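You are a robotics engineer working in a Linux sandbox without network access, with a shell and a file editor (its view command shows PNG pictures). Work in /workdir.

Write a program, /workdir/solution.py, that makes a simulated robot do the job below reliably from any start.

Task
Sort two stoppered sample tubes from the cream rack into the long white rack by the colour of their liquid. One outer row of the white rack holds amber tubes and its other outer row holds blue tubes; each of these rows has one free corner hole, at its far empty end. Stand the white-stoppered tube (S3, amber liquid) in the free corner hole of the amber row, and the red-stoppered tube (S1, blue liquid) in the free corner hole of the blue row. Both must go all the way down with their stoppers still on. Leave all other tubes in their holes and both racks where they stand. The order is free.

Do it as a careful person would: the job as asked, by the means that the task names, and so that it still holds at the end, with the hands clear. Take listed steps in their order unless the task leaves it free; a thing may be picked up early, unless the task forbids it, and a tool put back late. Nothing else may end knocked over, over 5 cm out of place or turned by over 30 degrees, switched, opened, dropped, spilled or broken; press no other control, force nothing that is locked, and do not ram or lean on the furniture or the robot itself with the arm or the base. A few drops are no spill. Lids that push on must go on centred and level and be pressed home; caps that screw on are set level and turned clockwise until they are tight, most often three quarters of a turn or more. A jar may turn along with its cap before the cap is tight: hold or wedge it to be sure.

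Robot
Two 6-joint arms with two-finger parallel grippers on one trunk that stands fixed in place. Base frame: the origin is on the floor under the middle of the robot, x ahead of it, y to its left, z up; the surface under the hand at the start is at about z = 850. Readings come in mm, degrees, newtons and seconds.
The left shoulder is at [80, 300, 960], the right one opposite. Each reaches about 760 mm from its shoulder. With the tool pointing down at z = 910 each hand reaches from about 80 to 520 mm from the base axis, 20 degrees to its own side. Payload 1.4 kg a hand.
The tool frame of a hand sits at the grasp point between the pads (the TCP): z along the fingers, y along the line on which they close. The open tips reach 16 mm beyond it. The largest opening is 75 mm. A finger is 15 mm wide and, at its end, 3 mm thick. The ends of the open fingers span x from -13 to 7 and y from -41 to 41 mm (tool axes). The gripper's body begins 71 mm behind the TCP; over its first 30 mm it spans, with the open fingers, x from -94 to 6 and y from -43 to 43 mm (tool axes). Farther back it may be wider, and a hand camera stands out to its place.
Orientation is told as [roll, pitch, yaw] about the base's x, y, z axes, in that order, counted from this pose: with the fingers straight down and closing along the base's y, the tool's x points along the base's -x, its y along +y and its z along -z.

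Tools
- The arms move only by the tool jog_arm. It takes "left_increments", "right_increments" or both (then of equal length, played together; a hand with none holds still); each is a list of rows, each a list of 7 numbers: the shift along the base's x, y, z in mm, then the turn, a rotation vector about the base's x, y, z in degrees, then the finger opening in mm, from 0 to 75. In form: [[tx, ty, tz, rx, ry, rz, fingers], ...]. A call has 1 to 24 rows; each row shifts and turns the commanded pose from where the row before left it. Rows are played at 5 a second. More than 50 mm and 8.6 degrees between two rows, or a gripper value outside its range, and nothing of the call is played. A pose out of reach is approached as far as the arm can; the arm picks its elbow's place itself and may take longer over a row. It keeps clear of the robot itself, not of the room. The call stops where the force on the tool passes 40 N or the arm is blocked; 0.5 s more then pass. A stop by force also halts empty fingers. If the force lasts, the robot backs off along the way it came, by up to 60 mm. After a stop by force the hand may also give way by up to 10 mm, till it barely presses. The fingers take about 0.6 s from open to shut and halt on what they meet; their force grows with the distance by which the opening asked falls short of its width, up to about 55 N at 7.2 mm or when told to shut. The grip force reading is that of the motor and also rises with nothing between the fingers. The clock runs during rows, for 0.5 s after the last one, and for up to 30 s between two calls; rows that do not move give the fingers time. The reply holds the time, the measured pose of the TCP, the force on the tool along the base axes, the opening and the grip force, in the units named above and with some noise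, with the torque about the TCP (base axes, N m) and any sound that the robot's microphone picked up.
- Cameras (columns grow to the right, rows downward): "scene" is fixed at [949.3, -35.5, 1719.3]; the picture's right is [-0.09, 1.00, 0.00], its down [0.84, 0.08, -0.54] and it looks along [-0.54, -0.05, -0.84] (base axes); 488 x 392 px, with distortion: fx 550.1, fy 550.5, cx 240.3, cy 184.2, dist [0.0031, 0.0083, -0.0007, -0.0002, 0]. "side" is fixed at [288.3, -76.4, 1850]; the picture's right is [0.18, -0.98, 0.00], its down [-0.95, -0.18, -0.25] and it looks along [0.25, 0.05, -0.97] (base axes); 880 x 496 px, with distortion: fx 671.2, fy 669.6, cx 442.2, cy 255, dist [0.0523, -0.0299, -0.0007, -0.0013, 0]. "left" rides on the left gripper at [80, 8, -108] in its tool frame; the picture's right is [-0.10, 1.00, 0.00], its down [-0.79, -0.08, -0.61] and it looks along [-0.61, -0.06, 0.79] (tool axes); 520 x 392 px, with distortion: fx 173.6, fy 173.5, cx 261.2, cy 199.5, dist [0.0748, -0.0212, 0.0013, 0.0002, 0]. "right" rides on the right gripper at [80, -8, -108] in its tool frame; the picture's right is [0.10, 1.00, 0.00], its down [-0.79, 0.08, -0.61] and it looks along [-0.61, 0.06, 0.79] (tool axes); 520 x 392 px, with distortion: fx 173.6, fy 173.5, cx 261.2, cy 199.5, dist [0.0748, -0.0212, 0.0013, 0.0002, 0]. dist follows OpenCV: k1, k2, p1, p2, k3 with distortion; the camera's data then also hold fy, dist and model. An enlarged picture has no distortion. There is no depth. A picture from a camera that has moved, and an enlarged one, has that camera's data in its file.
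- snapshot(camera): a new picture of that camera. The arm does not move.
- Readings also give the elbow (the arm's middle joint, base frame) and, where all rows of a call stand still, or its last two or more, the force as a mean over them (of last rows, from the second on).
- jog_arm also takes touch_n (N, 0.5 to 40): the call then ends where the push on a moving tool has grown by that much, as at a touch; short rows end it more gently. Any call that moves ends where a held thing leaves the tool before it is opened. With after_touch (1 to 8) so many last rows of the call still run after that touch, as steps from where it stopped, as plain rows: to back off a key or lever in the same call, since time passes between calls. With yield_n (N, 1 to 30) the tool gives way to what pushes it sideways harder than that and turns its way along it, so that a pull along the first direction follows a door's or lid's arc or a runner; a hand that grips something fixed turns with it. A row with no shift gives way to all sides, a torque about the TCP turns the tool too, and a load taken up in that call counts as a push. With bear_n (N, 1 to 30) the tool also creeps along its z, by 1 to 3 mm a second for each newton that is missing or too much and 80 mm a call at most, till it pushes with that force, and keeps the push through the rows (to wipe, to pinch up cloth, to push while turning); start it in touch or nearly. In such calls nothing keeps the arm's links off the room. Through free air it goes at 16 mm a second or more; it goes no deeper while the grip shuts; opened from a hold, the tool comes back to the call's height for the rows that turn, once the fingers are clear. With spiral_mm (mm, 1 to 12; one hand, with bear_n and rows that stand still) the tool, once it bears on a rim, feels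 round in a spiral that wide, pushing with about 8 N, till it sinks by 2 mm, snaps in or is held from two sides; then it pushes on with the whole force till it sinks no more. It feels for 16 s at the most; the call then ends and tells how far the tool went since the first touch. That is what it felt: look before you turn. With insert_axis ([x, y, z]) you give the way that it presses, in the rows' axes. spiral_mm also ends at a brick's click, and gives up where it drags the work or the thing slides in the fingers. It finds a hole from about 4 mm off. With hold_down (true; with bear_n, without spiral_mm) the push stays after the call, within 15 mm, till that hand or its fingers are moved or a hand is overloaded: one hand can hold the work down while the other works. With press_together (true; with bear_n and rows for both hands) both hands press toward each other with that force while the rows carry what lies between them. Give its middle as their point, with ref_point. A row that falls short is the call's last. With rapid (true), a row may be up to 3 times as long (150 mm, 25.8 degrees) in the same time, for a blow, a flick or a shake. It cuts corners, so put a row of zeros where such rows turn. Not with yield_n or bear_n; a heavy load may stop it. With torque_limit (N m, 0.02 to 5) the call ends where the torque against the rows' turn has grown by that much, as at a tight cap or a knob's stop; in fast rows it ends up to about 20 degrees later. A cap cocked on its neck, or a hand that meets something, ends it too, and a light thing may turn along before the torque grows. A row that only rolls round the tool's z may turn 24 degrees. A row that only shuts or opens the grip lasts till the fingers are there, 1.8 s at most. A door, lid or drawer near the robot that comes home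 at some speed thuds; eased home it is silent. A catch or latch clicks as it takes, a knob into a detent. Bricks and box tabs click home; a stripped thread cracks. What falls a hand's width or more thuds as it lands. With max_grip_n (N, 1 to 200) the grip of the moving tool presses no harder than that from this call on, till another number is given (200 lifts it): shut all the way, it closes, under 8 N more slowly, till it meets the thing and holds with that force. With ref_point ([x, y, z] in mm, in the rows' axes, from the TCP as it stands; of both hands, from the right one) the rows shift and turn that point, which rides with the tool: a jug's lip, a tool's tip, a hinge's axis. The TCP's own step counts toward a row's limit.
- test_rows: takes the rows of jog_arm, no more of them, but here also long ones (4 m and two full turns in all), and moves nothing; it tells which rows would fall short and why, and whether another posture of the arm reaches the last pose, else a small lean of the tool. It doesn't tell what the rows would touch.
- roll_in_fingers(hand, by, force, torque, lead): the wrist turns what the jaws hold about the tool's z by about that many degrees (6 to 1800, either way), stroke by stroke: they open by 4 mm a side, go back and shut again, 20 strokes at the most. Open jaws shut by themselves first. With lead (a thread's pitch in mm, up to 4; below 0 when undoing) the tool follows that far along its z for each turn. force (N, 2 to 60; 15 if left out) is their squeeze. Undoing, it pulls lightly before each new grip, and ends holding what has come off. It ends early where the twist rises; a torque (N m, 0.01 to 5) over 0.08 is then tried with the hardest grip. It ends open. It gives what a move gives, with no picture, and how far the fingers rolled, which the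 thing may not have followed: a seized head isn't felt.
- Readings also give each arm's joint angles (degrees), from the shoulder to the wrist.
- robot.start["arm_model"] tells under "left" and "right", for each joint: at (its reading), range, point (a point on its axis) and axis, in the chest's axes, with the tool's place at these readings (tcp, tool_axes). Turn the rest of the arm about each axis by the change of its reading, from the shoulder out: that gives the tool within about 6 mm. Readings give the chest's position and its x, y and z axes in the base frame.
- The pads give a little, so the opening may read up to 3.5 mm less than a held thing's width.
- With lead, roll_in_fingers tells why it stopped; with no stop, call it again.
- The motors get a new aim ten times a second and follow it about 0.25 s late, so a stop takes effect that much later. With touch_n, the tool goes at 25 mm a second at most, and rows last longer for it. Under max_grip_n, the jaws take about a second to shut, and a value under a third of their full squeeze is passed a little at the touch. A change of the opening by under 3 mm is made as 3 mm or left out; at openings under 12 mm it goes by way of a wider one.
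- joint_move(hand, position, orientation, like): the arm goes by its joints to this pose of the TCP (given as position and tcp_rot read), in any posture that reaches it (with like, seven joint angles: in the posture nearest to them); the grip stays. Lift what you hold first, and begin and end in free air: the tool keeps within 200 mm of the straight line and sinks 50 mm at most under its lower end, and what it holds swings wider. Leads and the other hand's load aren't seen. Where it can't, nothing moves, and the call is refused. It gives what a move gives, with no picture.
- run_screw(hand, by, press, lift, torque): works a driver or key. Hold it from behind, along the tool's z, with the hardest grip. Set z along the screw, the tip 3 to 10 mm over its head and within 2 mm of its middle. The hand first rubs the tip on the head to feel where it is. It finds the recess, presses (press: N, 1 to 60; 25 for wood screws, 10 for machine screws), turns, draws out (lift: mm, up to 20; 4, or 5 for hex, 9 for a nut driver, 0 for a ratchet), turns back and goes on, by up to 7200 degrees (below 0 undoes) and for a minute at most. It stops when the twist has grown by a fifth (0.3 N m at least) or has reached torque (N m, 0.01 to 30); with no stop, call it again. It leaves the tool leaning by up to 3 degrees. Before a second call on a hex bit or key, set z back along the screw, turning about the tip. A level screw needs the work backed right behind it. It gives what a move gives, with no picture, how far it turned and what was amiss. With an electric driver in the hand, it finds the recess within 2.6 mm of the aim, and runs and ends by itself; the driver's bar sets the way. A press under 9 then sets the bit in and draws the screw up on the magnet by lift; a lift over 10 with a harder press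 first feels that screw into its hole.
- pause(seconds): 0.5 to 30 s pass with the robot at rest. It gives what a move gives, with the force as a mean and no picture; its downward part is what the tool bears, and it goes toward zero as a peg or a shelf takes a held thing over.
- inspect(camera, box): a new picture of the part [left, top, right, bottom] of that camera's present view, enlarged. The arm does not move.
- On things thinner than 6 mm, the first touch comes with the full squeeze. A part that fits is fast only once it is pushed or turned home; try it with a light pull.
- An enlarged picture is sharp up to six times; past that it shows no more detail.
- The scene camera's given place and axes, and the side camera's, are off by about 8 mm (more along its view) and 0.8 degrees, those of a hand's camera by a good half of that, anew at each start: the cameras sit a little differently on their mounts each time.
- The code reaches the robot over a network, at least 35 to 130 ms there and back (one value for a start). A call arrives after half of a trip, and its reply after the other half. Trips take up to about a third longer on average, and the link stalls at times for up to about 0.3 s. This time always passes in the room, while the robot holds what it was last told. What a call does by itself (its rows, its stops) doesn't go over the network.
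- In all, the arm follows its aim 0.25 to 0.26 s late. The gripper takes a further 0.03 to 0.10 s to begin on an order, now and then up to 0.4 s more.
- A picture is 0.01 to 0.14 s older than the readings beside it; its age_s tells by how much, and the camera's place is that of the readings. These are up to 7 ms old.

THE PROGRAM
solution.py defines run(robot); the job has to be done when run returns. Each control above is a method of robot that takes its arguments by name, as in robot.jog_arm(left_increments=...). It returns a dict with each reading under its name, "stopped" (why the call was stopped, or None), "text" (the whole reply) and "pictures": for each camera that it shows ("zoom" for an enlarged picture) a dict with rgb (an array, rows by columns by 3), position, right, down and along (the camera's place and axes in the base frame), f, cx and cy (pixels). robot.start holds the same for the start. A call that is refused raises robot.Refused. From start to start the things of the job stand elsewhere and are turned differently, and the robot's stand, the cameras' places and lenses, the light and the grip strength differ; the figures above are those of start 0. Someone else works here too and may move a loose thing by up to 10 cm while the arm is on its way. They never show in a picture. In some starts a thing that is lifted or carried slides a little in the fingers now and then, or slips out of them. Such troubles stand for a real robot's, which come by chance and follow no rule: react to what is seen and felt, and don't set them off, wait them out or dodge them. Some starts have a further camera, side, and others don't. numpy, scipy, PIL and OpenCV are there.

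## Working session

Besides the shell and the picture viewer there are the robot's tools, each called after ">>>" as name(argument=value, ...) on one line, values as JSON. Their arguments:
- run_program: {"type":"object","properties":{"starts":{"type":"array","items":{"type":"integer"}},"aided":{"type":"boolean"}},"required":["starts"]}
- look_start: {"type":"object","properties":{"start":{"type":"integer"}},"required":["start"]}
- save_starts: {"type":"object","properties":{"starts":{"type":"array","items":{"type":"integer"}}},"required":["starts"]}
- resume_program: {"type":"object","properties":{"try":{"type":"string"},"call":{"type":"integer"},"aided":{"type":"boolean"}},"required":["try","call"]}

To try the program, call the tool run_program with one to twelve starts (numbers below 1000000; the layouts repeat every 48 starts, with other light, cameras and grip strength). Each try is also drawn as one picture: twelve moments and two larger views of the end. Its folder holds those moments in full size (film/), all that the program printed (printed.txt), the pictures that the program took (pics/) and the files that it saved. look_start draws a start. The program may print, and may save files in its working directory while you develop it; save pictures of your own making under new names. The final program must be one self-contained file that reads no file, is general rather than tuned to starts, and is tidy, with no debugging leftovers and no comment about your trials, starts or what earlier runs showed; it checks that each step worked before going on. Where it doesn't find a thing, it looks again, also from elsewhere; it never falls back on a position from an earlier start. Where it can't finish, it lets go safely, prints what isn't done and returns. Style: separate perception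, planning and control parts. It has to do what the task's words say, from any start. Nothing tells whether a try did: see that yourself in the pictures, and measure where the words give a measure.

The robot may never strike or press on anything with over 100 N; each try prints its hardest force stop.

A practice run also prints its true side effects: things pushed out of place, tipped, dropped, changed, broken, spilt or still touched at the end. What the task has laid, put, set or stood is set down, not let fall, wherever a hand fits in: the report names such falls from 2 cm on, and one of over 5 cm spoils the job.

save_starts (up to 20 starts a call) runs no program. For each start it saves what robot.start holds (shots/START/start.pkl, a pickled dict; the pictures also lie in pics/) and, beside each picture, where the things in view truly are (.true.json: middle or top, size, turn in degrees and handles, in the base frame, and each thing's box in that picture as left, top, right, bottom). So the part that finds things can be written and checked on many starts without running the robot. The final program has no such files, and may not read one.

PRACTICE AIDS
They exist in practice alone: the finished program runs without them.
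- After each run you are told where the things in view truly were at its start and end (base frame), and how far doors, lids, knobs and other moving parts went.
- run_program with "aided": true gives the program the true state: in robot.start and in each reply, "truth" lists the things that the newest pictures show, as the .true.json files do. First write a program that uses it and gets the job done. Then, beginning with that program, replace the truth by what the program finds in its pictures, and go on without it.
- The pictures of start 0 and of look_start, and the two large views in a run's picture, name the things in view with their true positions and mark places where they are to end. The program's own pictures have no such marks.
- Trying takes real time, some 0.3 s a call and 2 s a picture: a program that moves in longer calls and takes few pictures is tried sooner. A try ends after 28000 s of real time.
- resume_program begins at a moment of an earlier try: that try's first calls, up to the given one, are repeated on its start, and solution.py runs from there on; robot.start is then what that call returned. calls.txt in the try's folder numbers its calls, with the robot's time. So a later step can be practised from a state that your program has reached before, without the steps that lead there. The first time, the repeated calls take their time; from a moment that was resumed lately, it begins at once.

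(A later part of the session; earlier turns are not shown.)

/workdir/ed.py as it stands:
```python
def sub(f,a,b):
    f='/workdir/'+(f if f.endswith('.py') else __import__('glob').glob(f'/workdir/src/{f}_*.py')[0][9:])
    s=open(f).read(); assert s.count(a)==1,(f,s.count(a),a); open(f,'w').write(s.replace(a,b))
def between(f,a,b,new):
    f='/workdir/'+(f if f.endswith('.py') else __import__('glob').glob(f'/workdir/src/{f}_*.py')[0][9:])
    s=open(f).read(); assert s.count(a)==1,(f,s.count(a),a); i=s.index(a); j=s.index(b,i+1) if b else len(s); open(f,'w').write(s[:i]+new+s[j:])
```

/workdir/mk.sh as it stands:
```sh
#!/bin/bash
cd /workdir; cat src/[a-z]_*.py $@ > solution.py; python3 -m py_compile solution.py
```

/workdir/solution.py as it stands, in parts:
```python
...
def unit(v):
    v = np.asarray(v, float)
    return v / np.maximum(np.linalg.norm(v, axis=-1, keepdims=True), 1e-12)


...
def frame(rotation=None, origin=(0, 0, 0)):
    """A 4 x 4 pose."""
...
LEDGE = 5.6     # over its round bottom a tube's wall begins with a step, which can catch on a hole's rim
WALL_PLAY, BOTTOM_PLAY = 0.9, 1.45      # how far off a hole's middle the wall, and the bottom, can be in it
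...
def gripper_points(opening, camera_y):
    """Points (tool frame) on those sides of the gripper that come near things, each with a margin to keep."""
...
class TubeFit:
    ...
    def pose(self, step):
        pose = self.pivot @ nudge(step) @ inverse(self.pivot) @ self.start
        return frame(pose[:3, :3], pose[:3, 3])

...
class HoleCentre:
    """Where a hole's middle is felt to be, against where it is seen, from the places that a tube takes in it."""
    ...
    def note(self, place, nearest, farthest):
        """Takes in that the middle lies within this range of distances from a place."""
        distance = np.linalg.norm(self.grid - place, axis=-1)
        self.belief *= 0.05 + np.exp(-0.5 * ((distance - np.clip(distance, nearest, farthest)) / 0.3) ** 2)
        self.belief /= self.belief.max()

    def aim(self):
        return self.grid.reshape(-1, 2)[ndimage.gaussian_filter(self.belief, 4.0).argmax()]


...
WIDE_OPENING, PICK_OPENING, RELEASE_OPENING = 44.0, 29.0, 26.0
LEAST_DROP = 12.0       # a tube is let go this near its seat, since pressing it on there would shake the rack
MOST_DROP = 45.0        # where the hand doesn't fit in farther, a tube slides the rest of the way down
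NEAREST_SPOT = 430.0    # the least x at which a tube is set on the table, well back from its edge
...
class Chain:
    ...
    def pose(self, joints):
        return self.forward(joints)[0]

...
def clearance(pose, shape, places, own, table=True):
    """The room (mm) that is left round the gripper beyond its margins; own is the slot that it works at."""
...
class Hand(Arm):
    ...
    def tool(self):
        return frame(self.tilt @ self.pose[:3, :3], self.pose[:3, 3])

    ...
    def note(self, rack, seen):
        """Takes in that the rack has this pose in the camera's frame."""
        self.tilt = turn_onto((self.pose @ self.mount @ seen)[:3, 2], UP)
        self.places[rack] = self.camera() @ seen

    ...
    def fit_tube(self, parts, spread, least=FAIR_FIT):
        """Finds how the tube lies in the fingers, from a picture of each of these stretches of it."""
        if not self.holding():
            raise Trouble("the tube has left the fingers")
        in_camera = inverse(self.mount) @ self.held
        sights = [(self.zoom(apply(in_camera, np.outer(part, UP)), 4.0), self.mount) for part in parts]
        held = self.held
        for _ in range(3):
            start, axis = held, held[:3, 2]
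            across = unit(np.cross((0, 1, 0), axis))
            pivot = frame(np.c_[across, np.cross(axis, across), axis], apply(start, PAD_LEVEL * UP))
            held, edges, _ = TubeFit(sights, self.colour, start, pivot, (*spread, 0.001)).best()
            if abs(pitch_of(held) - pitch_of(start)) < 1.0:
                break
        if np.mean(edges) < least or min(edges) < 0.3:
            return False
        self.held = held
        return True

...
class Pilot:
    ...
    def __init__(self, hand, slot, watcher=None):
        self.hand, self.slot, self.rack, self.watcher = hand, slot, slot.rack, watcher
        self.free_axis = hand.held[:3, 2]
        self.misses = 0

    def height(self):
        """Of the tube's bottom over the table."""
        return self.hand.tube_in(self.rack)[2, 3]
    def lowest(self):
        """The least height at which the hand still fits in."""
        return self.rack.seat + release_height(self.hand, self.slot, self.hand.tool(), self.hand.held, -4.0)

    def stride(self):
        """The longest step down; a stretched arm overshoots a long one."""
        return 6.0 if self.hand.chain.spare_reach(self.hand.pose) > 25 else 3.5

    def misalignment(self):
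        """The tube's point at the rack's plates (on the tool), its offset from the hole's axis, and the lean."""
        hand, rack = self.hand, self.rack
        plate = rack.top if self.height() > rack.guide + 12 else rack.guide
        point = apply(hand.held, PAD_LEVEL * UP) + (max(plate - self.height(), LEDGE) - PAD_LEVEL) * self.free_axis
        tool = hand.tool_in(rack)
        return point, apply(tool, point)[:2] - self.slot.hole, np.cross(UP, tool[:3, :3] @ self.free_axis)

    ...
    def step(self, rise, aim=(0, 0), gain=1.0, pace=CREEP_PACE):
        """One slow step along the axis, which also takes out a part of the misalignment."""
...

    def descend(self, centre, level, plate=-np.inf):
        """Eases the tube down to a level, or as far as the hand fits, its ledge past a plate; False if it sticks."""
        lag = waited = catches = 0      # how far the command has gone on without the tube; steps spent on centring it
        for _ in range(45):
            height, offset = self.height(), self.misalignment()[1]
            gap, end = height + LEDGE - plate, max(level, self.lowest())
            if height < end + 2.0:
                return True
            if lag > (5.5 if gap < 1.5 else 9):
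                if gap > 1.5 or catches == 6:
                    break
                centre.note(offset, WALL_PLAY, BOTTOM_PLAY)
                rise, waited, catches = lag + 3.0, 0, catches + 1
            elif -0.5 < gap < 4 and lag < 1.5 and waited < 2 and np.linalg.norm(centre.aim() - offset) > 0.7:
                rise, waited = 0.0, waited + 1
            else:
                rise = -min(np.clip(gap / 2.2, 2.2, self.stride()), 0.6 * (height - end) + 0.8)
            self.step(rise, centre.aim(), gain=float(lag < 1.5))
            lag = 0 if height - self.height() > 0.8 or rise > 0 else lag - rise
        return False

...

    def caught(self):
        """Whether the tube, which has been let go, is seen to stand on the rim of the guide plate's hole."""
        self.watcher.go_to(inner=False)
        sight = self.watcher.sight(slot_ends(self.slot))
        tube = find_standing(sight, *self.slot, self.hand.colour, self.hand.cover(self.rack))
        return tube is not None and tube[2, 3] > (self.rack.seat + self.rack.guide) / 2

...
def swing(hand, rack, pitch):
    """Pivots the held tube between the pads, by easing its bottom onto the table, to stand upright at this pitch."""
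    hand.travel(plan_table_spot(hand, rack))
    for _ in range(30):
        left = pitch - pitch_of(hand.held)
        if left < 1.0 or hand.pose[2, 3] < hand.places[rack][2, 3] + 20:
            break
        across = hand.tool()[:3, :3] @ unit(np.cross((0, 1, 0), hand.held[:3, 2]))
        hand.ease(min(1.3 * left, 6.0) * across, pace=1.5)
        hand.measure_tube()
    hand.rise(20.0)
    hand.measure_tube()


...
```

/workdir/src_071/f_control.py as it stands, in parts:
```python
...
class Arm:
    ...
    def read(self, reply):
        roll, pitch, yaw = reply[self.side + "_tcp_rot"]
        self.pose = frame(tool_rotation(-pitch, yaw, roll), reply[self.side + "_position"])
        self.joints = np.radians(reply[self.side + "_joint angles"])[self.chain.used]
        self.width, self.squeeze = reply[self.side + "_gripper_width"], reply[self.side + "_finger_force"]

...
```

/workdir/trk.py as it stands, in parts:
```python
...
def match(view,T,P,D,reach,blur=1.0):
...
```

```bash
cd /workdir; cat src/e_planner.py; cat ed.py; ls
```

```text
Slot = namedtuple("Slot", "rack hole")
Stance = namedtuple("Stance", "cost pitch aside")       # of a hand at an upright tube, in degrees
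Plan = namedtuple("Plan", "cost hand stance pivots")
Pinch = namedtuple("Pinch", "hand grip target")         # at a lying tube; target: where to move it first, if at all
PITCHES = range(64, 102, 2)
SWING_COST = 14.0       # of pivoting a tube in the fingers, against the other costs of a stance


def slot_point(places, slot, height):
    """The point on a hole's axis at this height over the table."""
    return apply(places[slot.rack], (*slot.hole, height))


def slot_ends(slot):
    """The ends, in its rack's frame, of the stretch of a hole's axis where a tube may stand."""
    return np.array([(*slot.hole, slot.rack.seat), (*slot.hole, slot.rack.guide + TUBE_LENGTH + STOPPER_HEIGHT)])


def grip_height(pitch):
    """How far over a tube's bottom the fingers take it, so that they hold the glass and not the stopper."""
    sin, cos = np.sin(np.radians(pitch)), np.cos(np.radians(pitch))
    return TUBE_LENGTH - max(24.0 / sin, 16.5 / (sin - cos))


def grip_pose(chain, bottom, pitch, aside):
    """The tool's pose at an upright tube; aside (degrees) turns it out of the arm's plane."""
    rotation = tool_rotation(pitch, chain.bearing(bottom) + aside)
    return frame(rotation, bottom + grip_height(pitch) * UP - rotation @ GRIP_POINT)


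def pinch_grip(level, tilt, roll, flip=0):
    """The tool's pose in a lying tube's frame, with the fingertips on the table at this level of the tube.

    Tilt leans the tool along the tube, roll leans it across, and flip turns it about the vertical (degrees).
    """
    tube, rotation = lying(0, 0, 0), turn((np.radians(roll), 0, 0)) @ tool_rotation(tilt, flip)
    lowest_corner = np.abs(rotation[2, :2]) @ (FINGER_EDGE, PICK_OPENING / 2 + 3)
    tips = apply(tube, level * UP) + (lowest_corner + 0.5 - TUBE_RADIUS) * UP
    return inverse(tube) @ frame(rotation, tips - FINGER_REACH * rotation[:, 2])


def pitch_of(held):
    """The pitch (degrees) at which a hand holds a tube upright; held is the tube's pose on the tool."""
    return np.degrees(np.arctan2(-held[0, 2], -held[2, 2]))


def swung(held, pitch):
    """A held tube's pose after it has pivoted between the pads, to stand upright at this pitch."""
    return nudge(np.radians([0, 0, 0, 0, pitch - pitch_of(held), 0]), apply(held, PAD_LEVEL * UP)) @ held


def carry_pose(chain, bottom, held, aside):
    """The tool's pose that holds a tube upright with its bottom there."""
    rotation = tool_rotation(pitch_of(held), chain.bearing(bottom) + aside)
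    rotation = turn_onto(rotation @ held[:3, 2], UP) @ rotation
    return frame(rotation, bottom - rotation @ held[:3, 3])


def dipped(pose, dip, back=0.0):
    """A pose drawn back and tipped down by dip (degrees), so that the hand's camera sees more of what lies below."""
    behind = unit(pose[:3, 2] * (-1, -1, 0))
    return nudge(np.r_[back * behind, np.radians(max(dip, 0)) * np.cross(behind, UP)], pose[:3, 3]) @ pose


def look_pose(chain, point, distance, dip, aside=0.0):
    """A pose from which the hand's camera looks down at a point; dip and aside are in degrees."""
    yaw = chain.bearing(point) + aside
    sight = tool_rotation(90 - dip, yaw)[:, 2]
    rotation = tool_rotation(78 - dip, yaw)
    return chain.within_reach(frame(rotation, point - distance * sight - rotation @ (80, 0, -108)))


def plan_post(chain, point, asides, heading):
    """A pose for a look at a point, from a little above it and clear of another hand that points at it along heading.

    It takes the first of the asides (degrees, toward the other arm) that will do, and gets as near as the arm reaches.
    """
    side = np.sign(chain.base[1])
    for aside in asides:
        for distance in range(350, 620, 15):
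            pose = look_pose(chain, point, distance, np.degrees(np.arcsin(135 / distance)), aside * side)
            gap = side * np.cross(unit(heading * (1, 1, 0)), pose[:3, 3] - point)[2]
            if chain.spare_reach(pose) > 21 and (gap > 135 or distance > 420):
                break
        if gap > 135 and chain.can_take(pose):
            break
    return pose


def clearance(pose, shape, places, own, table=True):
    """The room (mm) that is left round the gripper beyond its margins; own is the slot that it works at."""
    def gap(sideways, upward):
        return np.where((sideways > 0) & (upward > 0), np.hypot(sideways, upward), np.maximum(sideways, upward))

    gaps = []
    for rack, place in places.items():
        points = apply(inverse(place) @ pose, shape[:, :3])
        if table:
            gaps.append(points[:, 2] - 4.0)
        for middle, half, top in rack.blocks:
            gaps.append(gap((np.abs(points[:, :2] - middle) - half).max(1), points[:, 2] - top) - 6.5)
        for hole, top in rack.tubes.items():
            if (rack, hole) != own:
                gaps.append(gap(np.hypot(*(points[:, :2] - hole).T) - STOPPER_RADIUS, points[:, 2] - top) - 6.0)
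    return (np.min(gaps, 0) - shape[:, 3]).min()


def release_height(hand, slot, pose, held, margin):
    """How near to its seat a tube can be lowered, with the tool turned as in this pose, before the gripper would
    touch something. From the other rack, whose place is less sure, it keeps this margin in addition.
    """
    shape = gripper_points(RELEASE_OPENING, hand.camera_y)
    seated = frame(pose[:3, :3], slot_point(hand.places, slot, slot.rack.seat) - pose[:3, :3] @ held[:3, 3])
    height = 0.0
    while height < 60:
        room = min(clearance(frame(None, height * UP) @ seated, shape, {rack: place}, slot)
                   - margin * (rack is not slot.rack) for rack, place in hand.places.items())
        if room > -0.2:
            break
        height += max(-room, 1.0)
    return height


def strain(hand, pose):
    """The cost of working this near the end of an arm's reach."""
    spare = hand.chain.spare_reach(hand.unlevelled(pose))
    return np.maximum(np.subtract((40, 22, 10), spare), 0) ** 2 @ (0.012, 0.1, 0.4) if spare > -25 else np.inf


def best_stance(hand, pitch, cost_and_pose):
    """The cheapest stance at this pitch that the joints' ranges allow."""
    options = [(*cost_and_pose(aside), aside) for aside in range(-24, 25, 8)]
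    for cost, pose, aside in sorted(options, key=lambda option: option[0]):
        if cost < np.inf and hand.chain.can_take(pose):
            return Stance(cost, pitch, aside)
    return Stance(np.inf, pitch, 0)


def pick_stance(hand, slot, pitch):
    def cost_and_pose(aside):
        pose = grip_pose(hand.chain, slot_point(hand.places, slot, slot.rack.seat), pitch, aside)
        room = clearance(pose, shape, hand.places, slot)
        cost = strain(hand, frame(None, 55 * UP) @ pose) + 0.3 * max(5 - room, 0) ** 2 + 0.01 * aside ** 2
        return cost if room > -5 else np.inf, pose

    shape = gripper_points(PICK_OPENING, hand.camera_y)
    return best_stance(hand, pitch, cost_and_pose)


def place_stance(hand, slot, held):
    def cost_and_pose(aside):
        pose = carry_pose(hand.chain, slot_point(hand.places, slot, slot.rack.top + 6), held, aside)
        cost = strain(hand, pose) + 0.015 * aside ** 2 + 0.04 * (pitch_of(held) - 60) ** 2
        height = release_height(hand, slot, pose, held, 3.0) if cost < np.inf else np.inf
        return cost + 1.7 * max(height - LEAST_DROP, 0) if height < MOST_DROP else np.inf, pose

    return best_stance(hand, pitch_of(held), cost_and_pose)


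def plan_placing(hand, slot):
    """The best stance to stand the held tube in a slot; its pitch may call for pivoting the tube first."""
    stances = [place_stance(hand, slot, hand.held)]
    if stances[0].cost > SWING_COST:
        for pitch in PITCHES:
            if pitch > stances[0].pitch + 3:
                stance = place_stance(hand, slot, swung(hand.held, pitch))
                stances.append(stance._replace(cost=stance.cost + SWING_COST))
    return min(stances)


def plan_transfer(hand, source, target):
    """The best stance for this hand to pick a tube with, if it is to go to another slot."""
    bottom = slot_point(hand.places, source, source.rack.seat)
    picks = [pick_stance(hand, source, pitch) for pitch in PITCHES]
    places = [place_stance(hand, target, inverse(grip_pose(hand.chain, bottom, pitch, 0)) @ frame(None, bottom))
              for pitch in PITCHES]
    return min((Plan(pick.cost + place.cost + SWING_COST * (later > 0), hand, pick, later > 0)
                for index, pick in enumerate(picks) for later, place in enumerate(places[index:])),
               key=lambda plan: plan.cost)


def plan_table_spot(hand, near):
    """A pose that holds the tube aslant, its bottom over a free spot of the table between the robot and a rack."""
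    def option(spot):
        rotation = tool_rotation(max(pitch_of(hand.held) - 50, 30), hand.chain.bearing(spot))
        pose = frame(rotation, spot - rotation @ hand.held[:3, 3])
        path = [frame(None, (TRAVEL_Z - pose[2, 3]) * UP) @ pose, pose, pose @ frame(None, 50 * UP)]
        room = min(clearance(each, shape, hand.places, None, table=False) for each in path[1:])
        return all(map(hand.chain.can_take, path)), min(room, hand.chain.spare_reach(path[-1]), 40.0), pose

    shape = gripper_points(PICK_OPENING, hand.camera_y)
    x, y, z = hand.places[near][:3, 3]
    spots = itertools.product(np.linspace(x - 160, NEAREST_SPOT, 5), y + np.array([0, -60, 60, -120, 120]), [z + 25])
    return max(map(option, np.array(list(spots))), key=lambda entry: entry[:2])[-1]


def can_pinch(hand, pose):
    """Whether a hand reaches this pose at the table from above, and keeps well away from the racks there."""
    shape = gripper_points(WIDE_OPENING, hand.camera_y)
    path = [hand.chain.raised(pose, height) for height in (0, 50, 100, 150)]
    return (min(map(hand.chain.spare_reach, path)) > 10
            and min(clearance(each, shape, hand.places, None, table=False) for each in path) > 22.0
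            and all(map(hand.chain.can_take, path)))


def plan_pinch(hands, tube, slot):
    """How to take a lying tube so that it can be stood in a slot, or else to move it to where it can be so taken."""
    def directly(tube, roll=0):
        for tilt, hand in itertools.product((-5, 0), hands):
            grip = pinch_grip(PAD_LEVEL, tilt, roll)
            if can_pinch(hand, tube @ grip) and place_stance(hand, slot, inverse(grip)).cost < np.inf:
                return Pinch(hand, grip, None)
        return None

    def by_moving_it(tube, roll):
        for tilt, level, flip, hand in itertools.product((0, 13, -13, 26, -26, 42), (50, 75, 25), (0, 180), hands):
            grip = pinch_grip(level, tilt, roll, flip)
            for target in targets if can_pinch(hand, tube @ grip) else ():
                if can_pinch(hand, target @ grip):
                    return Pinch(hand, grip, target)
        return None

    def suits(target):      # even if the tube comes to lie a little farther off
        room = clearance(target, np.array([(0, 0, z, 0) for z in range(0, 111, 10)]), hands[0].places, None, False)
        return room > 30 and directly(frame(None, (20, 0, 0)) @ target)

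    spots = itertools.product((0, 45, -45, 90, -90), (-300, 300, -200, 200, -100, 100, 0, -400, 400))
    targets = list(filter(suits, (lying(NEAREST_SPOT + 15, y, heading) for heading, y in spots)))
    return next(filter(None, (way(tube, roll) for roll in (0, 12, -12) for way in (directly, by_moving_it))), None)
def sub(f,a,b):
    f='/workdir/'+(f if f.endswith('.py') else __import__('glob').glob(f'/workdir/src/{f}_*.py')[0][9:])
    s=open(f).read(); assert s.count(a)==1,(f,s.count(a),a); open(f,'w').write(s.replace(a,b))
def between(f,a,b,new):
    f='/workdir/'+(f if f.endswith('.py') else __import__('glob').glob(f'/workdir/src/{f}_*.py')[0][9:])
    s=open(f).read(); assert s.count(a)==1,(f,s.count(a),a); i=s.index(a); j=s.index(b,i+1) if b else len(s); open(f,'w').write(s[:i]+new+s[j:])
__pycache__
an1.py
an3.py
cal11.pkl
cal8.pkl
dbg.py
dev.py
e1.py
e10.py
e2.py
e3.py
e4.py
e5.py
e6.py
e7.py
e8.py
e9.py
ed.py
exp1.py
exp10.py
exp11.py
exp12.py
exp13.py
exp2.py
exp3.py
exp4.py
exp5.py
exp6.py
exp7.py
exp8.py
exp9.py
exp_base.py
expb.py
expr.py
fr.py
geo1.py
geo2.py
geo3.py
geo_c.pkl
geo_init.pkl
geo_w.pkl
kin.py
lg.py
lm.py
m.sh
mk.sh
mont.py
pc.py
pics
plot.py
runs
shots
solution.py
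solution_071.py
solution_dbg_bak.py
src
src_032
src_048
src_051
src_053
src_054
src_057
src_058
src_064
src_066
src_071
start0
summ.py
t1.py
t10.py
t11.py
t12.py
t13.py
t14.py
t15.py
t16.py
t17.py
t18.py
t19.py
t2.py
t20.py
t21.py
t22.py
t23.py
t24.py
t25.py
t26.py
t27.py
t28.py
t29.py
t3.py
t30.py
t31.py
t32.py
t33.py
t34.py
t4.py
t40.py
t41.py
t42.py
t43.py
t44.py
t45.py
t46.py
t47.py
t48.py
t49.py
t5.py
t50.py
t51.py
t52.py
t53.py
t54.py
t6.py
t60.pkl
t60.py
t61.py
t62.py
t63.py
t64.py
t65.py
t66.py
t67.py
t68.py
t69.py
t7.py
t70.py
t71.py
t72.py
t8.py
t9.py
t_fit.py
t_scan.py
tile.py
trk.py
v
vz.py
x_catch.py
x_drop.py
x_lift.py
x_play.py
x_rise.py
x_seat.py
x_sur.py
x_var.py
```

```bash
cd /workdir; cat dbg.py | head -90; ls -d runs/06[4-9]_* runs/07* | tr '\n' ' '; echo; for d in runs/071_*; do echo $d $(stat -c %y $d/calls.txt | cut -c12-19) $(ls -tr --time-style=full-iso -l $d/pics | sed -n 2p | awk '{print substr($7,1,8)}'); done; nproc; cat src/g_hand.py | grep -n "def ease" -A32; grep -n "def ease" -A40 src/f_control.py
```

```text
# ---- development logging
import pickle,time,traceback,functools
np.set_printoptions(precision=1,suppress=True,linewidth=200)
LOG=open('log.txt','w'); T0=time.time(); DATA=[]; CALLS=[0]; LAST={}
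import re
def log(*a): print(f'[{CALLS[0]}]',re.sub(r' +',' ',' '.join(map(str,a))).replace('[ ','[').replace(' ]',']'),file=LOG,flush=True)
def wrap(owner,name,after):
    old=getattr(owner,name) if isinstance(owner,type) else globals()[name]
    @functools.wraps(old)
    def new(*a,**k):
        r=old(*a,**k); after(r,*a,**k); return r
    setattr(owner,name,new) if isinstance(owner,type) else globals().__setitem__(name,new)
def announce(name):
    old=globals()[name]
    def new(*a,**k):
        log('>>',name); CUR['slot']=next((x for x in a if isinstance(x,Slot)),CUR['slot']); r=old(*a,**k); log('<<',name,r); return r
    globals()[name]=new
CUR={'slot':None}; BAD=[]
for n in ('pick','lift_out','align','place','swing','lay_down','pinch_up'): announce(n)
for n in ('hover','descend','draw_out','let_go'): wrap(Pilot,n,lambda r,*a,n=n,**k:log('<<',n,r))
wrap(None,'fit_rack',lambda r,*a,**k:LAST.setdefault('s',[]).append(round(float(r[1]),2)))
wrap(None,'follow_rack',lambda r,*a,**k:LAST.setdefault('f',[]).append(int(100*r[1])))
def state(h):
    s=CUR['slot']; o=''
    if s:
        if h.held is None:
            T=h.tool(); e=apply(T,GRIP_POINT)-slot_point(h.places,s,s.rack.seat); o=f'grip pt {turn(-np.radians(h.chain.bearing(T[:3,3]))*UP)@e} pitch {np.degrees(np.arccos(-T[2,2])):.1f}'
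        else:
            T=inverse(h.places[s.rack])@h.tool()@h.held; o=f'tip {T[:3,3]-np.r_[s.hole,s.rack.top]} lean {np.degrees(T[:2,2])}'
    return o+f' lead {difference(h.command,h.pose)[:3]} w {h.width} spare {h.chain.spare_reach(h.command):.0f}'
wrap(Hand,'locate',lambda r,h,rack,wide=False,least=0,within=0:(LAST.pop('s',None) if LAST.get('post') else log(h.side[0],rack.name,LAST.pop('s',None),state(h),(f'place {h.places[rack][:3,3]} tilt {np.degrees(turn_vector(h.tilt))}' if wide else ''))))
_fa=Pilot.step
def _step(p,rise,aim=(0,0),gain=1.0,pace=CREEP_PACE):
    h,slot=p.hand,p.slot; p0=h.pose[2,3]; LAST.pop('f',None); _fa(p,rise,aim,gain,pace)
    _,o,l=p.misalignment(); T=h.tube_in(slot.rack)
    log('M' if slot.rack.name=='white' else 'C',f'{rise:.1f}','g' if gain else '-',f'dz {h.pose[2,3]-p0:.1f} z {T[2,3]-slot.rack.top:.1f}','off',o,'g',apply(T,72*UP)[:2]-slot.hole,'tip',T[:2,3]-slot.hole,'aim',np.array(aim),'in',inverse(h.held)[:3,3],f'sp {h.chain.spare_reach(h.pose):.0f} sq {h.squeeze}'+(f' low {p.lowest()-slot.rack.seat:.0f}' if p.watcher else ''),LAST.get('tf'),np.array(LAST.pop('f',[])))
Pilot.step=_step
wrap(TubeFit,'best',lambda r,f:LAST.update(tf=np.array(r[1])*100//1))
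wrap(TubeFit,'best',lambda r,f:log('  tube',100*np.array(r[1])//1,round(r[2],2),'moved tip',apply(inverse(f.pivot)@r[0],0*UP)-apply(inverse(f.pivot)@f.start,0*UP),'top',apply(inverse(f.pivot)@r[0],100*UP)-apply(inverse(f.pivot)@f.start,100*UP)))
wrap(Hand,'calibrate',lambda r,h:log('mount',h.side,h.calibrated,h.mount[:3,3]))
wrap(Arm,'grip',lambda r,h:log('GRIP',h.width,h.squeeze))
wrap(None,'find_rack',lambda r,robot,cams,models:log('search',cams,models[0].name,None if r is None else r[:3,3]))
wrap(None,'best_model',lambda r,*a:log('models',LAST.pop('s',None)))
wrap(None,'read_rack',lambda r,*a:log('contents',np.array(r[0]).tolist(),{k:np.array(v).tolist() for k,v in r[1].items()}))
wrap(None,'find_standing',lambda r,s,rack,hole,*a:log('standing',None if r is None else (r[:3,3]-np.r_[hole,rack.seat],np.degrees(r[:2,2]))))
_he=hole_evidence; EV=[]
def hole_evidence(*a):
    r=_he(*a); EV.append(r)
    if len(EV)==12: log('glass',[round(float(e[0]),2) for e in EV]); EV.clear()
    return r
wrap(None,'plan_transfer',lambda r,h,*a:log('plan',h.side,f'{r.cost:.0f}',r.stance[1:],r.pivots))
wrap(None,'plan_placing',lambda r,h,s:log('placing',h.side,f'{r.cost:.0f} p{r.pitch:.0f} a{r.aside} now {pitch_of(h.held):.0f} spare',round(h.chain.spare_reach(h.unlevelled(carry_pose(h.chain,slot_point(h.places,s,109),swung(h.held,r.pitch),r.aside)))),'rel',round(release_height(h,s,carry_pose(h.chain,slot_point(h.places,s,109),swung(h.held,r.pitch),r.aside),swung(h.held,r.pitch),3))))
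wrap(Hand,'measure_tube',lambda r,h,afresh=False:log('held',f'{pitch_of(h.held):.1f}',inverse(h.held)[:3,3],'z',round(h.pose[2,3]),h.width,h.squeeze))
def _ly(t): return f'{apply(t,55*UP)} hd {np.degrees(np.arctan2(t[1,2],t[0,2])):.0f} el {np.degrees(t[2,2]):.1f}'
wrap(None,'fit_lying',lambda r,s,c,t,d:log('lying',_ly(r[0]),f'score {r[1]:.2f} doubt {d[1]:.1f}',apply(inverse(t),apply(r[0],55*UP))-55*UP))
wrap(None,'plan_pinch',lambda r,*a:log('pinch',r and (r.hand.side,r.grip[:3,3],np.degrees(np.arcsin(r.grip[[2,1],2])),'flip',r.grip[2,0]>0,None if r.target is None else _ly(r.target))))
wrap(Trouble,'__init__',lambda r,s,*a:log('TROUBLE',*a,LAST.pop('s',None)))
_tr=Hand.triangulate
def _tri(h,w,doubt=1.2):
    a=h.tube_in(w.slot.rack); LAST['post']=1
    try: r=_tr(h,w,doubt)
    finally: LAST['post']=0
    b=h.tube_in(w.slot.rack); log('  tri',r,'pad moved',apply(b,80*UP)-apply(a,80*UP),'lean',np.degrees(b[:2,2]-a[:2,2]),f'pitch {pitch_of(h.held):.1f}',(state(h) if doubt>2 else '')); return r
Hand.triangulate=_tri
class Proxy:
    def __init__(s,robot): s._r=robot; s.start=robot.start; s.Refused=robot.Refused
    def __getattr__(s,n):
        def call(**k):
            if len(BAD)>3 or CALLS[0]>1400: raise SystemError('blow-up?')
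            CALLS[0]+=1; t=time.time(); r=getattr(s._r,n)(**k)
            LAST.update({h:r.get(h+'_wrist_force') for h in ('left','right')}); LAST['truth']=r.get('truth')
            if n=='jog_arm' and time.time()-t>20+4*len(k.get('left_increments') or k.get('right_increments'))*.2: log('SLOW',time.time()-t); BAD.append(1)
            if r.get('stopped'): log('STOPPED',r['stopped'])
            for line in r['text'].splitlines():
                if any(w in line for w in ('sound','thud','click','heard','short')): log('TEXT',line[:200])
            return r
        return call
_run=run
def run(robot):
    try: _run(Proxy(robot))
    except Exception: log(traceback.format_exc()[-700:]); print(traceback.format_exc()[-120:])
    log('real',round(time.time()-T0))
runs/064_start149 runs/064_start16011 runs/064_start196827 runs/064_start24039 runs/064_start267 runs/064_start30757 runs/064_start3413 runs/064_start3731 runs/064_start421 runs/064_start432037 runs/064_start43205 runs/064_start607 runs/065_start16011 runs/066_start12 runs/066_start16011 runs/066_start20 runs/066_start3 runs/066_start33 runs/066_start37 runs/066_start3731 runs/066_start8 runs/067_start4803 runs/067_start4812 runs/067_start4820 runs/067_start4826 runs/068_start4803 runs/068_start4820 runs/068_start4826 runs/069_start4808 runs/069_start4820 runs/069_start4826 runs/069_start4829 runs/070_start4808 runs/071_start20213 runs/071_start31337 runs/071_start40 runs/071_start41 runs/071_start42 runs/071_start43 runs/071_start44 runs/071_start45 runs/071_start47 runs/071_start52022 runs/071_start70751 runs/071_start90118 
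runs/071_start20213 00:00:00 00:00:00
runs/071_start31337 00:00:00 00:00:00
runs/071_start40 00:00:00 00:00:00
runs/071_start41 00:00:00 00:00:00
runs/071_start42 00:00:00 00:00:00
runs/071_start43 00:00:00 00:00:00
runs/071_start44 00:00:00 00:00:00
runs/071_start45 00:00:00 00:00:00
runs/071_start47 00:00:00 00:00:00
runs/071_start52022 00:00:00 00:00:00
runs/071_start70751 00:00:00 00:00:00
runs/071_start90118 00:00:00 00:00:00
2
61:    def ease(self, shift, spin=(0, 0, 0), about=None, pace=CREEP_PACE, by_wrist=False, spare=10.0):
62-        """Shifts the tool and turns it about a point, taking up each joint's play before that joint is to move."""
63-        def goal(part):     # a stretched arm is drawn in by degrees, since a jerk of its elbow dips the hand
64-            return self.chain.within_reach(nudge(np.r_[shift, spin] * part, centre) @ start, spare - lack * (1 - part))
65-
66-        start = self.chain.pose(self.joints)
67-        lack = max(spare - self.chain.spare_reach(start), 0)
68-        centre = start[:3, 3] + (0 if about is None else about - self.pose[:3, 3])
69-        end = self.chain.solve(goal(1.0), self.joints, by_wrist)[0]
70-        length = max(np.linalg.norm(shift), 150 * np.linalg.norm(spin), 150 * np.abs(end - self.joints).max(), 1.0)
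71-        count, path = int(np.ceil(length / pace)), [self.joints]
72-        for part in np.arange(1, count + 1) / count:
73-            path.append(self.chain.solve(goal(part), path[-1], by_wrist)[0])
74-        leads = JOINT_PLAY * np.clip(np.diff(path, axis=0) * count / np.radians(0.05), -1, 1)
75-        aims = [self.joints + (self.slack + leads[0]) / 2, self.joints + leads[0], *(path[1:] + leads)]
76-        self.play([self.chain.pose(aim) for aim in aims], yield_n=30)
77-        way = np.sign(leads[-1])
78-        followed = (self.joints - path[0]) * way > np.radians(0.15)
79-        self.slack = np.where(followed, way * JOINT_PLAY, np.clip(aims[-1] - self.joints, -JOINT_PLAY, JOINT_PLAY))
80-        if by_wrist:    # an idle joint that creeps is being drawn by its aim
81-            self.slack[0] *= -0.7
82-
83-    def rise(self, height):
84-        """Lifts the hand straight up, and slowly, since a soft arm dips as it starts on a quick move."""
85-        step = difference(self.chain.raised(self.pose, height), self.pose)
86-        self.ease(step[:3], step[3:], pace=2.5, spare=LEAST_SPARE)
87-
88-    def set_opening(self, opening):
89-        self.opening = opening
90-        self.play([self.command] * 2)
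91-
92-    def grip(self):
93-        self.opening = 0.0
94-        self.play([self.command] * 9, max_grip_n=GRIP_LIMIT)
95-
96-    def holding(self):
97-        return self.opening == 0 and self.width > GLASS_WIDTHS[0]
```

```bash
cd /workdir; cat > t80.py <<'E'
import glob,re,os
import numpy as np
res=[]
for f in sorted(glob.glob('runs/0[56]*/log.txt')+glob.glob('runs/07*/log.txt')):
    if int(f[5:8])<53: continue
    steps=[]; L=open(f).read().splitlines(); grips=0; stand=[]
    for l in L:
        m=re.match(r'\[\d+\] M (\S+) (\S) dz (\S+) z (\S+)',l)
        if m: steps.append((float(m[1]),float(m[3]),float(m[4]))); grips_since=0; continue
        if 'GRIP' in l and steps: grips+=1
        if '<< let_go' in l:
            s=[(r,dz,z) for r,dz,z in steps if z<-34]
            short=0;mx=0;seq=[]
            for i,(r,dz,z) in enumerate(steps):
                if z<-35.5 and z>-46 and i:
                    mv=steps[i-1][2]-z
                    short=max(0,short-r-mv) if r<0 else (0 if r>0 else short); mx=max(mx,short); seq.append(f'{r:.0f}/{mv:.1f}')
            res.append((mx,f[5:-8],grips,steps[-1][2] if steps else None,' '.join(seq)))
            steps=[];grips=0
        if '>> pick' in l or '>> place' in l: steps=[];grips=0
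a=np.array([r[0] for r in res]); print(len(a),[(t,int((a>t).sum())) for t in (1,1.5,2,2.5,3,4,5)])
for r in sorted(res,reverse=True)[:22]: print(f'{r[0]:.1f}',*r[1:])
print('released above ledge:',[(r[1],r[2],r[3]) for r in res if r[3] is not None and r[3]>-41])
E
python3 t80.py
```

```text
151 [(1, 78), (1.5, 55), (2, 43), (2.5, 29), (3, 18), (4, 10), (5, 8)]
Traceback (most recent call last):
  File "/workdir/t80.py", line 22, in <module>
    for r in sorted(res,reverse=True)[:22]: print(f'{r[0]:.1f}',*r[1:])
             ~~~~~~^^^^^^^^^^^^^^^^^^
TypeError: '<' not supported between instances of 'NoneType' and 'float'
```

```bash
cd /workdir; sed -i 's/sorted(res,reverse=True)\[:22\]/sorted(res,key=lambda r:-r[0])[:30]/' t80.py; python3 t80.py; grep -l -i "spil" runs/0[56]*/*.txt | head -30
```

```text
151 [(1, 78), (1.5, 55), (2, 43), (2.5, 29), (3, 18), (4, 10), (5, 8)]
8.8 054_start16 0 -51.5 -3/3.3 0/0.4 0/0.5 -2/0.8 -2/1.5 -2/0.0 -2/-0.1 -2/0.0 10/-1.0 0/0.9 -2/1.8
7.7 069_start4829 0 -53.4 -2/0.8 -2/-0.1 -2/3.5 0/-2.1 -2/2.9 0/1.5 -6/0.0
7.2 069_start4820 0 -53.5 -2/1.9 0/-1.3 -2/2.6 -2/1.3 -2/0.1 -2/0.0 -2/0.2 10/-1.7 -2/0.3 -2/1.6 -2/3.5
6.5 057_start5027 0 -46.0 -4/5.2 -2/4.1 0/0.5 -2/-0.3 -2/0.2 -2/0.2 10/-2.1 0/0.2 -2/1.0 0/-0.9 -2/1.5 -2/2.0 -4/1.9
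6.3 055_start34 0 -51.7 -2/2.4 0/0.2 0/0.6 -2/1.5 -2/0.6 -2/0.4 -2/0.0 10/-2.8 0/0.7 0/-1.0 -2/1.0 -2/2.3 -2/1.2 -2/1.7
6.0 058_start39 0 -42.2 -3/5.5 -2/0.5 -2/0.5 -2/0.0 10/-0.7 -2/1.1 -2/0.2 -2/0.1 -2/1.4
5.5 054_start15 0 -50.4 -4/4.6 -2/2.3 0/0.4 0/0.3 -2/0.1 -2/0.9 -2/0.1 -2/5.0
5.0 061_start5 0 -57.3 -2/2.4 0/-0.1 0/1.5 -2/1.2 -2/0.1 -2/0.6 -2/1.9
4.3 066_start12 0 -47.1 -4/6.8 0/-0.1 0/0.4 -2/0.4 -2/1.2 -2/0.7 -2/4.0 -3/1.4
4.1 064_start196827 0 -53.9 -2/1.3 -2/-0.7 -2/2.3 0/2.9 -2/1.7
3.8 054_start20 0 -60.2 -3/2.9 -2/3.6 -2/0.9 -2/1.5 -6/4.2
3.8 058_start7 0 -56.9 -3/4.1 -2/0.4 -2/0.2 -2/3.7
3.6 066_start3 0 -49.7 -3/3.4 -2/-0.1 -2/3.9 -2/1.8 -4/1.8
3.4 064_start16011 0 -62.0 -3/2.3 -2/2.0 0/2.6 -2/-0.5 -2/2.1 -4/3.6
3.4 066_start20 0 -48.9 -4/4.4 0/1.4 0/0.1 -2/3.6 -2/0.6 -6/4.2
3.3 064_start267 0 -54.4 -2/2.1 -2/1.7 -2/1.5 0/-1.0 0/2.1 -2/0.5 -2/2.3
3.1 057_start5027 0 -55.0 -5/8.6 -2/1.6 -2/2.9 -2/-0.9 -2/2.9
3.0 057_start100043 0 -48.4 -2/1.1 0/1.2 -2/0.3 -2/2.8 -2/2.6 -3/2.4
3.0 064_start149 0 -54.4 -4/5.3 -2/1.5 -2/0.5 -2/1.6 -2/2.5
3.0 055_start5 0 -59.4 -2/2.0 -2/1.5 0/1.0 -2/0.3 -2/6.4
2.9 066_start12 0 -51.4 -3/4.1 0/-0.3 -2/1.6 -2/3.4 -2/-0.7 -2/4.6
2.9 060_start3 0 -46.4 -2/1.0 -2/4.0 -2/1.9 -4/1.0
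2.9 054_start14 0 -52.8 -2/2.7 -2/1.7 -2/2.2 -6/3.6
2.9 057_start7047 0 -47.6 -2/3.0 -2/1.6 -2/0.7 -2/1.4
2.9 055_start34 0 -50.8 -3/2.5 -2/4.2 -2/1.0 -6/4.3
2.8 064_start607 0 -54.4 -3/3.5 0/-0.6 0/0.4 -2/2.9 -2/2.7 -6/3.2
2.7 066_start33 0 -52.0 -3/3.6 -2/2.7 0/-0.4 -2/0.4 -2/1.3 -2/2.9
2.6 061_start2 0 -52.2 -2/0.9 -2/0.9 -2/3.0 -2/3.8
2.6 064_start30757 0 -49.8 -2/5.1 -2/0.1 -2/1.7 -2/4.3
2.5 064_start24039 0 -48.5 -2/3.1 -2/3.8 -2/0.4 -4/3.7
released above ledge: [('054_start18', 0, -14.6), ('054_start37', 0, -29.1), ('055_start25', 0, -28.3), ('055_start33', 0, -32.2), ('055_start37', 0, -30.7), ('055_start5', 0, -30.7), ('057_start1013', 0, -27.2), ('057_start2043', 0, -21.2), ('057_start3013', 0, -35.4), ('057_start555555', 0, -20.5), ('057_start7047', 0, -12.5), ('058_start5', 0, -27.6), ('060_start3', 0, -39.1), ('061_start5', 0, -28.6), ('064_start149', 0, -27.8), ('064_start196827', 0, -27.6), ('064_start24039', 0, -26.4), ('064_start267', 0, -24.2), ('064_start30757', 0, -29.3), ('064_start3413', 0, -26.3), ('064_start421', 0, -34.6), ('064_start432037', 0, -26.9), ('064_start43205', 0, -31.4), ('064_start607', 0, -39.0), ('066_start3', 0, -38.4), ('066_start37', 1, -27.3)]
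```

```bash
cd /workdir; grep -h "real" runs/064*/log.txt | tr '\n' ' '; echo; grep -h "real" runs/069*/log.txt runs/070*/log.txt runs/066*/log.txt| tr '\n' ' '; echo; stat -c '%y %n' runs/06[4-9]_* runs/07* | awk '{print substr($2,1,8),$4}' | sort | awk -F'[ /_]' '!s[$3]++' ; grep -n "class HoleCentre" -A26 src/*.py | cut -d- -f3- ; cat > p81.py <<'E'
from ed import *
sub('h',"        self.misses = 0\n\n    def height","        self.misses = 0\n        self.centre, self.drag = HoleCentre(), 0.0      # drag: how far the tube has hung back at the guide plate\n\n    def height")
between('h',"    def descend(self","    def caught(self",'''    def descend(self, level, plate=-np.inf):
        """Eases the tube down to a level, or as far as the hand fits, its ledge past a plate; False if it sticks.

        In the guide plate it goes on only while it follows freely, since pressing there would shake the rack.
        """
        lag = waited = catches = 0      # how far the command has gone on without the tube; steps spent on centring it
        for _ in range(45):
            height, offset = self.height(), self.misalignment()[1]
            gap, end = height + LEDGE - plate, max(level, self.lowest())
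            if height < end + 2.0 or self.drag > MOST_DRAG:
                return True
            if lag > (5.5 if gap < 1.5 else 9):
                if gap > 1.5 or catches == 6:
                    break
                self.centre.note(offset, WALL_PLAY, BOTTOM_PLAY)
                rise, waited, catches = lag + 3.0, 0, catches + 1
            elif -0.5 < gap < 4 and lag < 1.5 and waited < 2 and np.linalg.norm(self.centre.aim() - offset) > 0.7:
                rise, waited = 0.0, waited + 1
            else:
                rise = -min(np.clip(gap / 2.2, 2.2, self.stride()), 0.6 * (height - end) + 0.8)
            self.step(rise, self.centre.aim(), gain=float(lag < 1.5))
            sunk = height - self.height()
            lag = 0 if sunk > 0.8 or rise > 0 else lag - rise
            if rise < 0 and self.height() < self.rack.guide - 2:
                self.drag = max(self.drag - rise - sunk, 0.0)
        return False

    def insert(self):
        """Eases the tube from the hole's mouth through both plates; False if it sticks on the way."""
        self.centre, self.drag = HoleCentre(), 0.0
        for plate in (self.rack.top, self.rack.guide):
            self.centre = HoleCentre(self.centre.aim())
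            if not self.descend(plate - LEDGE - 3.8, plate):
                return False
        with contextlib.suppress(Trouble):      # from here on the plates guide it to its seat
            self.descend(self.rack.seat + LEAST_DROP)
        return True

''')
sub('h',"""                for _ in range(3):
                    self.step(0.0)
""","""                self.centre.note(self.misalignment()[1], WALL_PLAY, BOTTOM_PLAY)
                for _ in range(3):
                    self.step(0.0, self.centre.aim())
""")
sub('h',"""        if left < 1.0 or hand.pose[2, 3] < hand.places[rack][2, 3] + 20:
            break
""","""        room = clearance(hand.tool(), gripper_points(PICK_OPENING, hand.camera_y), hand.places, None, table=False)
        if left < 1.0 or room < 14.0 or hand.pose[2, 3] < hand.places[rack][2, 3] + 20:
            break
""")
sub('e',"""        room = min(clearance(each, shape, hand.places, None, table=False) for each in path[1:])
""","""        ahead = frame(None, 70 * unit(rotation[:, 2] * (1, 1, 0))) @ pose       # the hand goes on as the tube pivots
        room = min(clearance(each, shape, hand.places, None, table=False) for each in (*path[1:], ahead))
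""")
sub('e',"""    spots = itertools.product(np.linspace(x - 160, NEAREST_SPOT, 5), y + np.array([0, -60, 60, -120, 120]), [z + 25])
""","""    sideways = np.array([0, -60, 60, -120, 120, -190, 190])
    spots = itertools.product(np.linspace(x - 160, NEAREST_SPOT, 5), y + sideways, [z + 25])
""")
sub('d',"MOST_DROP = 45.0 ","MOST_DRAG = 1.9         # a tube that hangs back by more at the guide plate is let go there\nMOST_DROP = 45.0 ")
E
PYTHONPATH=. python3 p81.py && ./mk.sh && python3 -c "import solution" ; awk 'length>120' solution.py; grep -n "plan_table_spot\|\.descend(" solution.py; grep -n "def tool(self" -A8 solution.py; grep -n "def travel" -A22 solution.py; cat runs/071_start31337/printed.txt | head -20
```

```text
[607] real 1256 [272] real 806 [486] real 997 [353] real 728 [554] real 1154 [509] real 1092 [573] real 1187 [473] real 1131 [514] real 1088 [552] real 1263 [1008] real 1927 [335] real 721 
[467] real 1240 [941] real 2126 [842] real 1902 [763] real 1695 [343] real 655 [450] real 913 [436] real 981 [406] real 806 [349] real 723 [354] real 741 [567] real 1108 [536] real 1098 [378] real 764 
10:29:00 runs/064_start607
11:07:54 runs/065_start16011
11:22:19 runs/066_start33
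11:51:35 runs/067_start4803
12:16:00 runs/068_start4820
12:49:01 runs/069_start4808
13:16:07 runs/070_start4808
13:34:02 runs/071_start45
src/c_perception.py:428:class HoleCentre:
    """Where a hole's middle is felt to be, against where it is seen, from the places that a tube takes in it."""

    def __init__(self, likeliest=(0, 0)):
        self.grid = np.stack(np.meshgrid(*[np.arange(-2.5, 2.55, 0.1)] * 2, indexing="ij"), -1)
        self.belief = np.exp(-0.5 * ((self.grid - likeliest) ** 2).sum(-1) / 0.6 ** 2)

    def note(self, place, nearest, farthest):
        """Takes in that the middle lies within this range of distances from a place."""
        distance = np.linalg.norm(self.grid - place, axis=-1)
        self.belief *= 0.05 + np.exp(-0.5 * ((distance - np.clip(distance, nearest, farthest)) / 0.3) ** 2)
        self.belief /= self.belief.max()

    def aim(self):
        return self.grid.reshape(-1, 2)[ndimage.gaussian_filter(self.belief, 4.0).argmax()]


def whole_view(robot, camera):
    return View(robot.snapshot(camera=camera)["pictures"][camera])


def enlarge(robot, camera, lens, points, margin=8.0):
    """An enlarged picture of points that are given in the camera's frame; lens is any whole view of that camera."""
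    pixels = np.clip(lens.pixels(points), 0, lens.size)
    low, high = pixels.min(0) - margin, pixels.max(0) + margin
    half = lens.size / 2 * np.clip(((high - low) / lens.size).max(), 1 / 6, 1)
    middle = np.clip((low + high) / 2, half, lens.size - half)
1037:def plan_table_spot(hand, near):
1617:            if not self.descend(plate - LEDGE - 3.8, plate):
1620:            self.descend(self.rack.seat + LEAST_DROP)
1652:    hand.travel(plan_table_spot(hand, rack))
1955:                self.attempt(lay_down, hand, plan_table_spot(hand, self.white))
1204:    def tool(self):
1205-        return frame(self.tilt @ self.pose[:3, :3], self.pose[:3, 3])
1206-
1207-    def camera(self):
1208-        return self.tool() @ self.mount
1209-
1210-    def tool_in(self, rack):
1211-        """The tool's pose in a rack's frame."""
1212-        return inverse(self.places[rack]) @ self.tool()
1381:    def travel(self, pose):
1382-        """Goes to a pose by way of a height at which nothing is in the way."""
1383-        pose = self.as_read(pose)
1384-        ends = [self.chain.raised(end, max(TRAVEL_Z - end[2, 3], 0)) for end in (self.command, pose)]
1385-        self.go(*map(self.chain.within_reach, ends), pose)
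1386-
1387-    def look_at(self, slot, aside=0.0):
1388-        """Goes to where the camera has a slot's rack in full view and finds the rack, if need be from elsewhere."""
1389-        def look(steeper, turned):
1390-            point = slot_point(self.places, slot, slot.rack.top)
1391-            self.travel(look_pose(self.chain, point, distance, dip + steeper, aside + turned))
1392-            return self.locate(slot.rack, wide=True)
1393-
1394-        distance, dip = (280.0, 43.0) if self.holding() else (250.0, 35.0)
1395-        try:
1396-            return look(0, 0)
1397-        except Trouble:
1398-            return look(12, -14 * (np.sign(aside) or 1))
1399-
1400-    def approach(self, pose, gain=1.0, pace=8.0):
1401-        """Moves by what lies between the tool, as it was last seen, and a pose."""
1402-        error = gain * difference(pose, self.tool())
1403-        self.ease(error[:3], error[3:] * (np.abs(error[3:]).max() > 0.008), pace=pace)
S1 (blue, red stopper) is in its hole
S3 (amber, white stopper) is in its hole
```

```bash
cd /workdir; grep -l "plan_table_spot\|plan_transfer" t*.py; f=$(grep -l "plan_transfer\|plan_pinch" t*.py | tail -1); cat $f | head -40; ls shots | tr '\n' ' '
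```

```text
t12.py
exec(open('t65.py').read().split('T=0')[0])
for s,t in ((3,(511,-72,-61)),(20,(502,-110,-15)),(20,(501,-94,0)),(26,(456,166,-45)),(27,(417,221,52))):
    for h in H: h.places={cr:frame(None,truth(s)['cream']),wh:frame(None,truth(s)['white'])}
    p=plan_pinch(H,lying(*t),Slot(cr,(-13.,65.)))
    print(s,t,p and (p.hand.side,p.grip[:3,3],np.degrees(np.arcsin(p.grip[[2,1],2])),p.target is not None and apply(p.target,55*UP)))
0 1 10 11 12 13 14 15 16 17 18 19 2 20 21 22 23 24 25 26 27 28 29 3 30 31 32 33 34 35 36 37 38 39 4 5 6 7 8 9 
```

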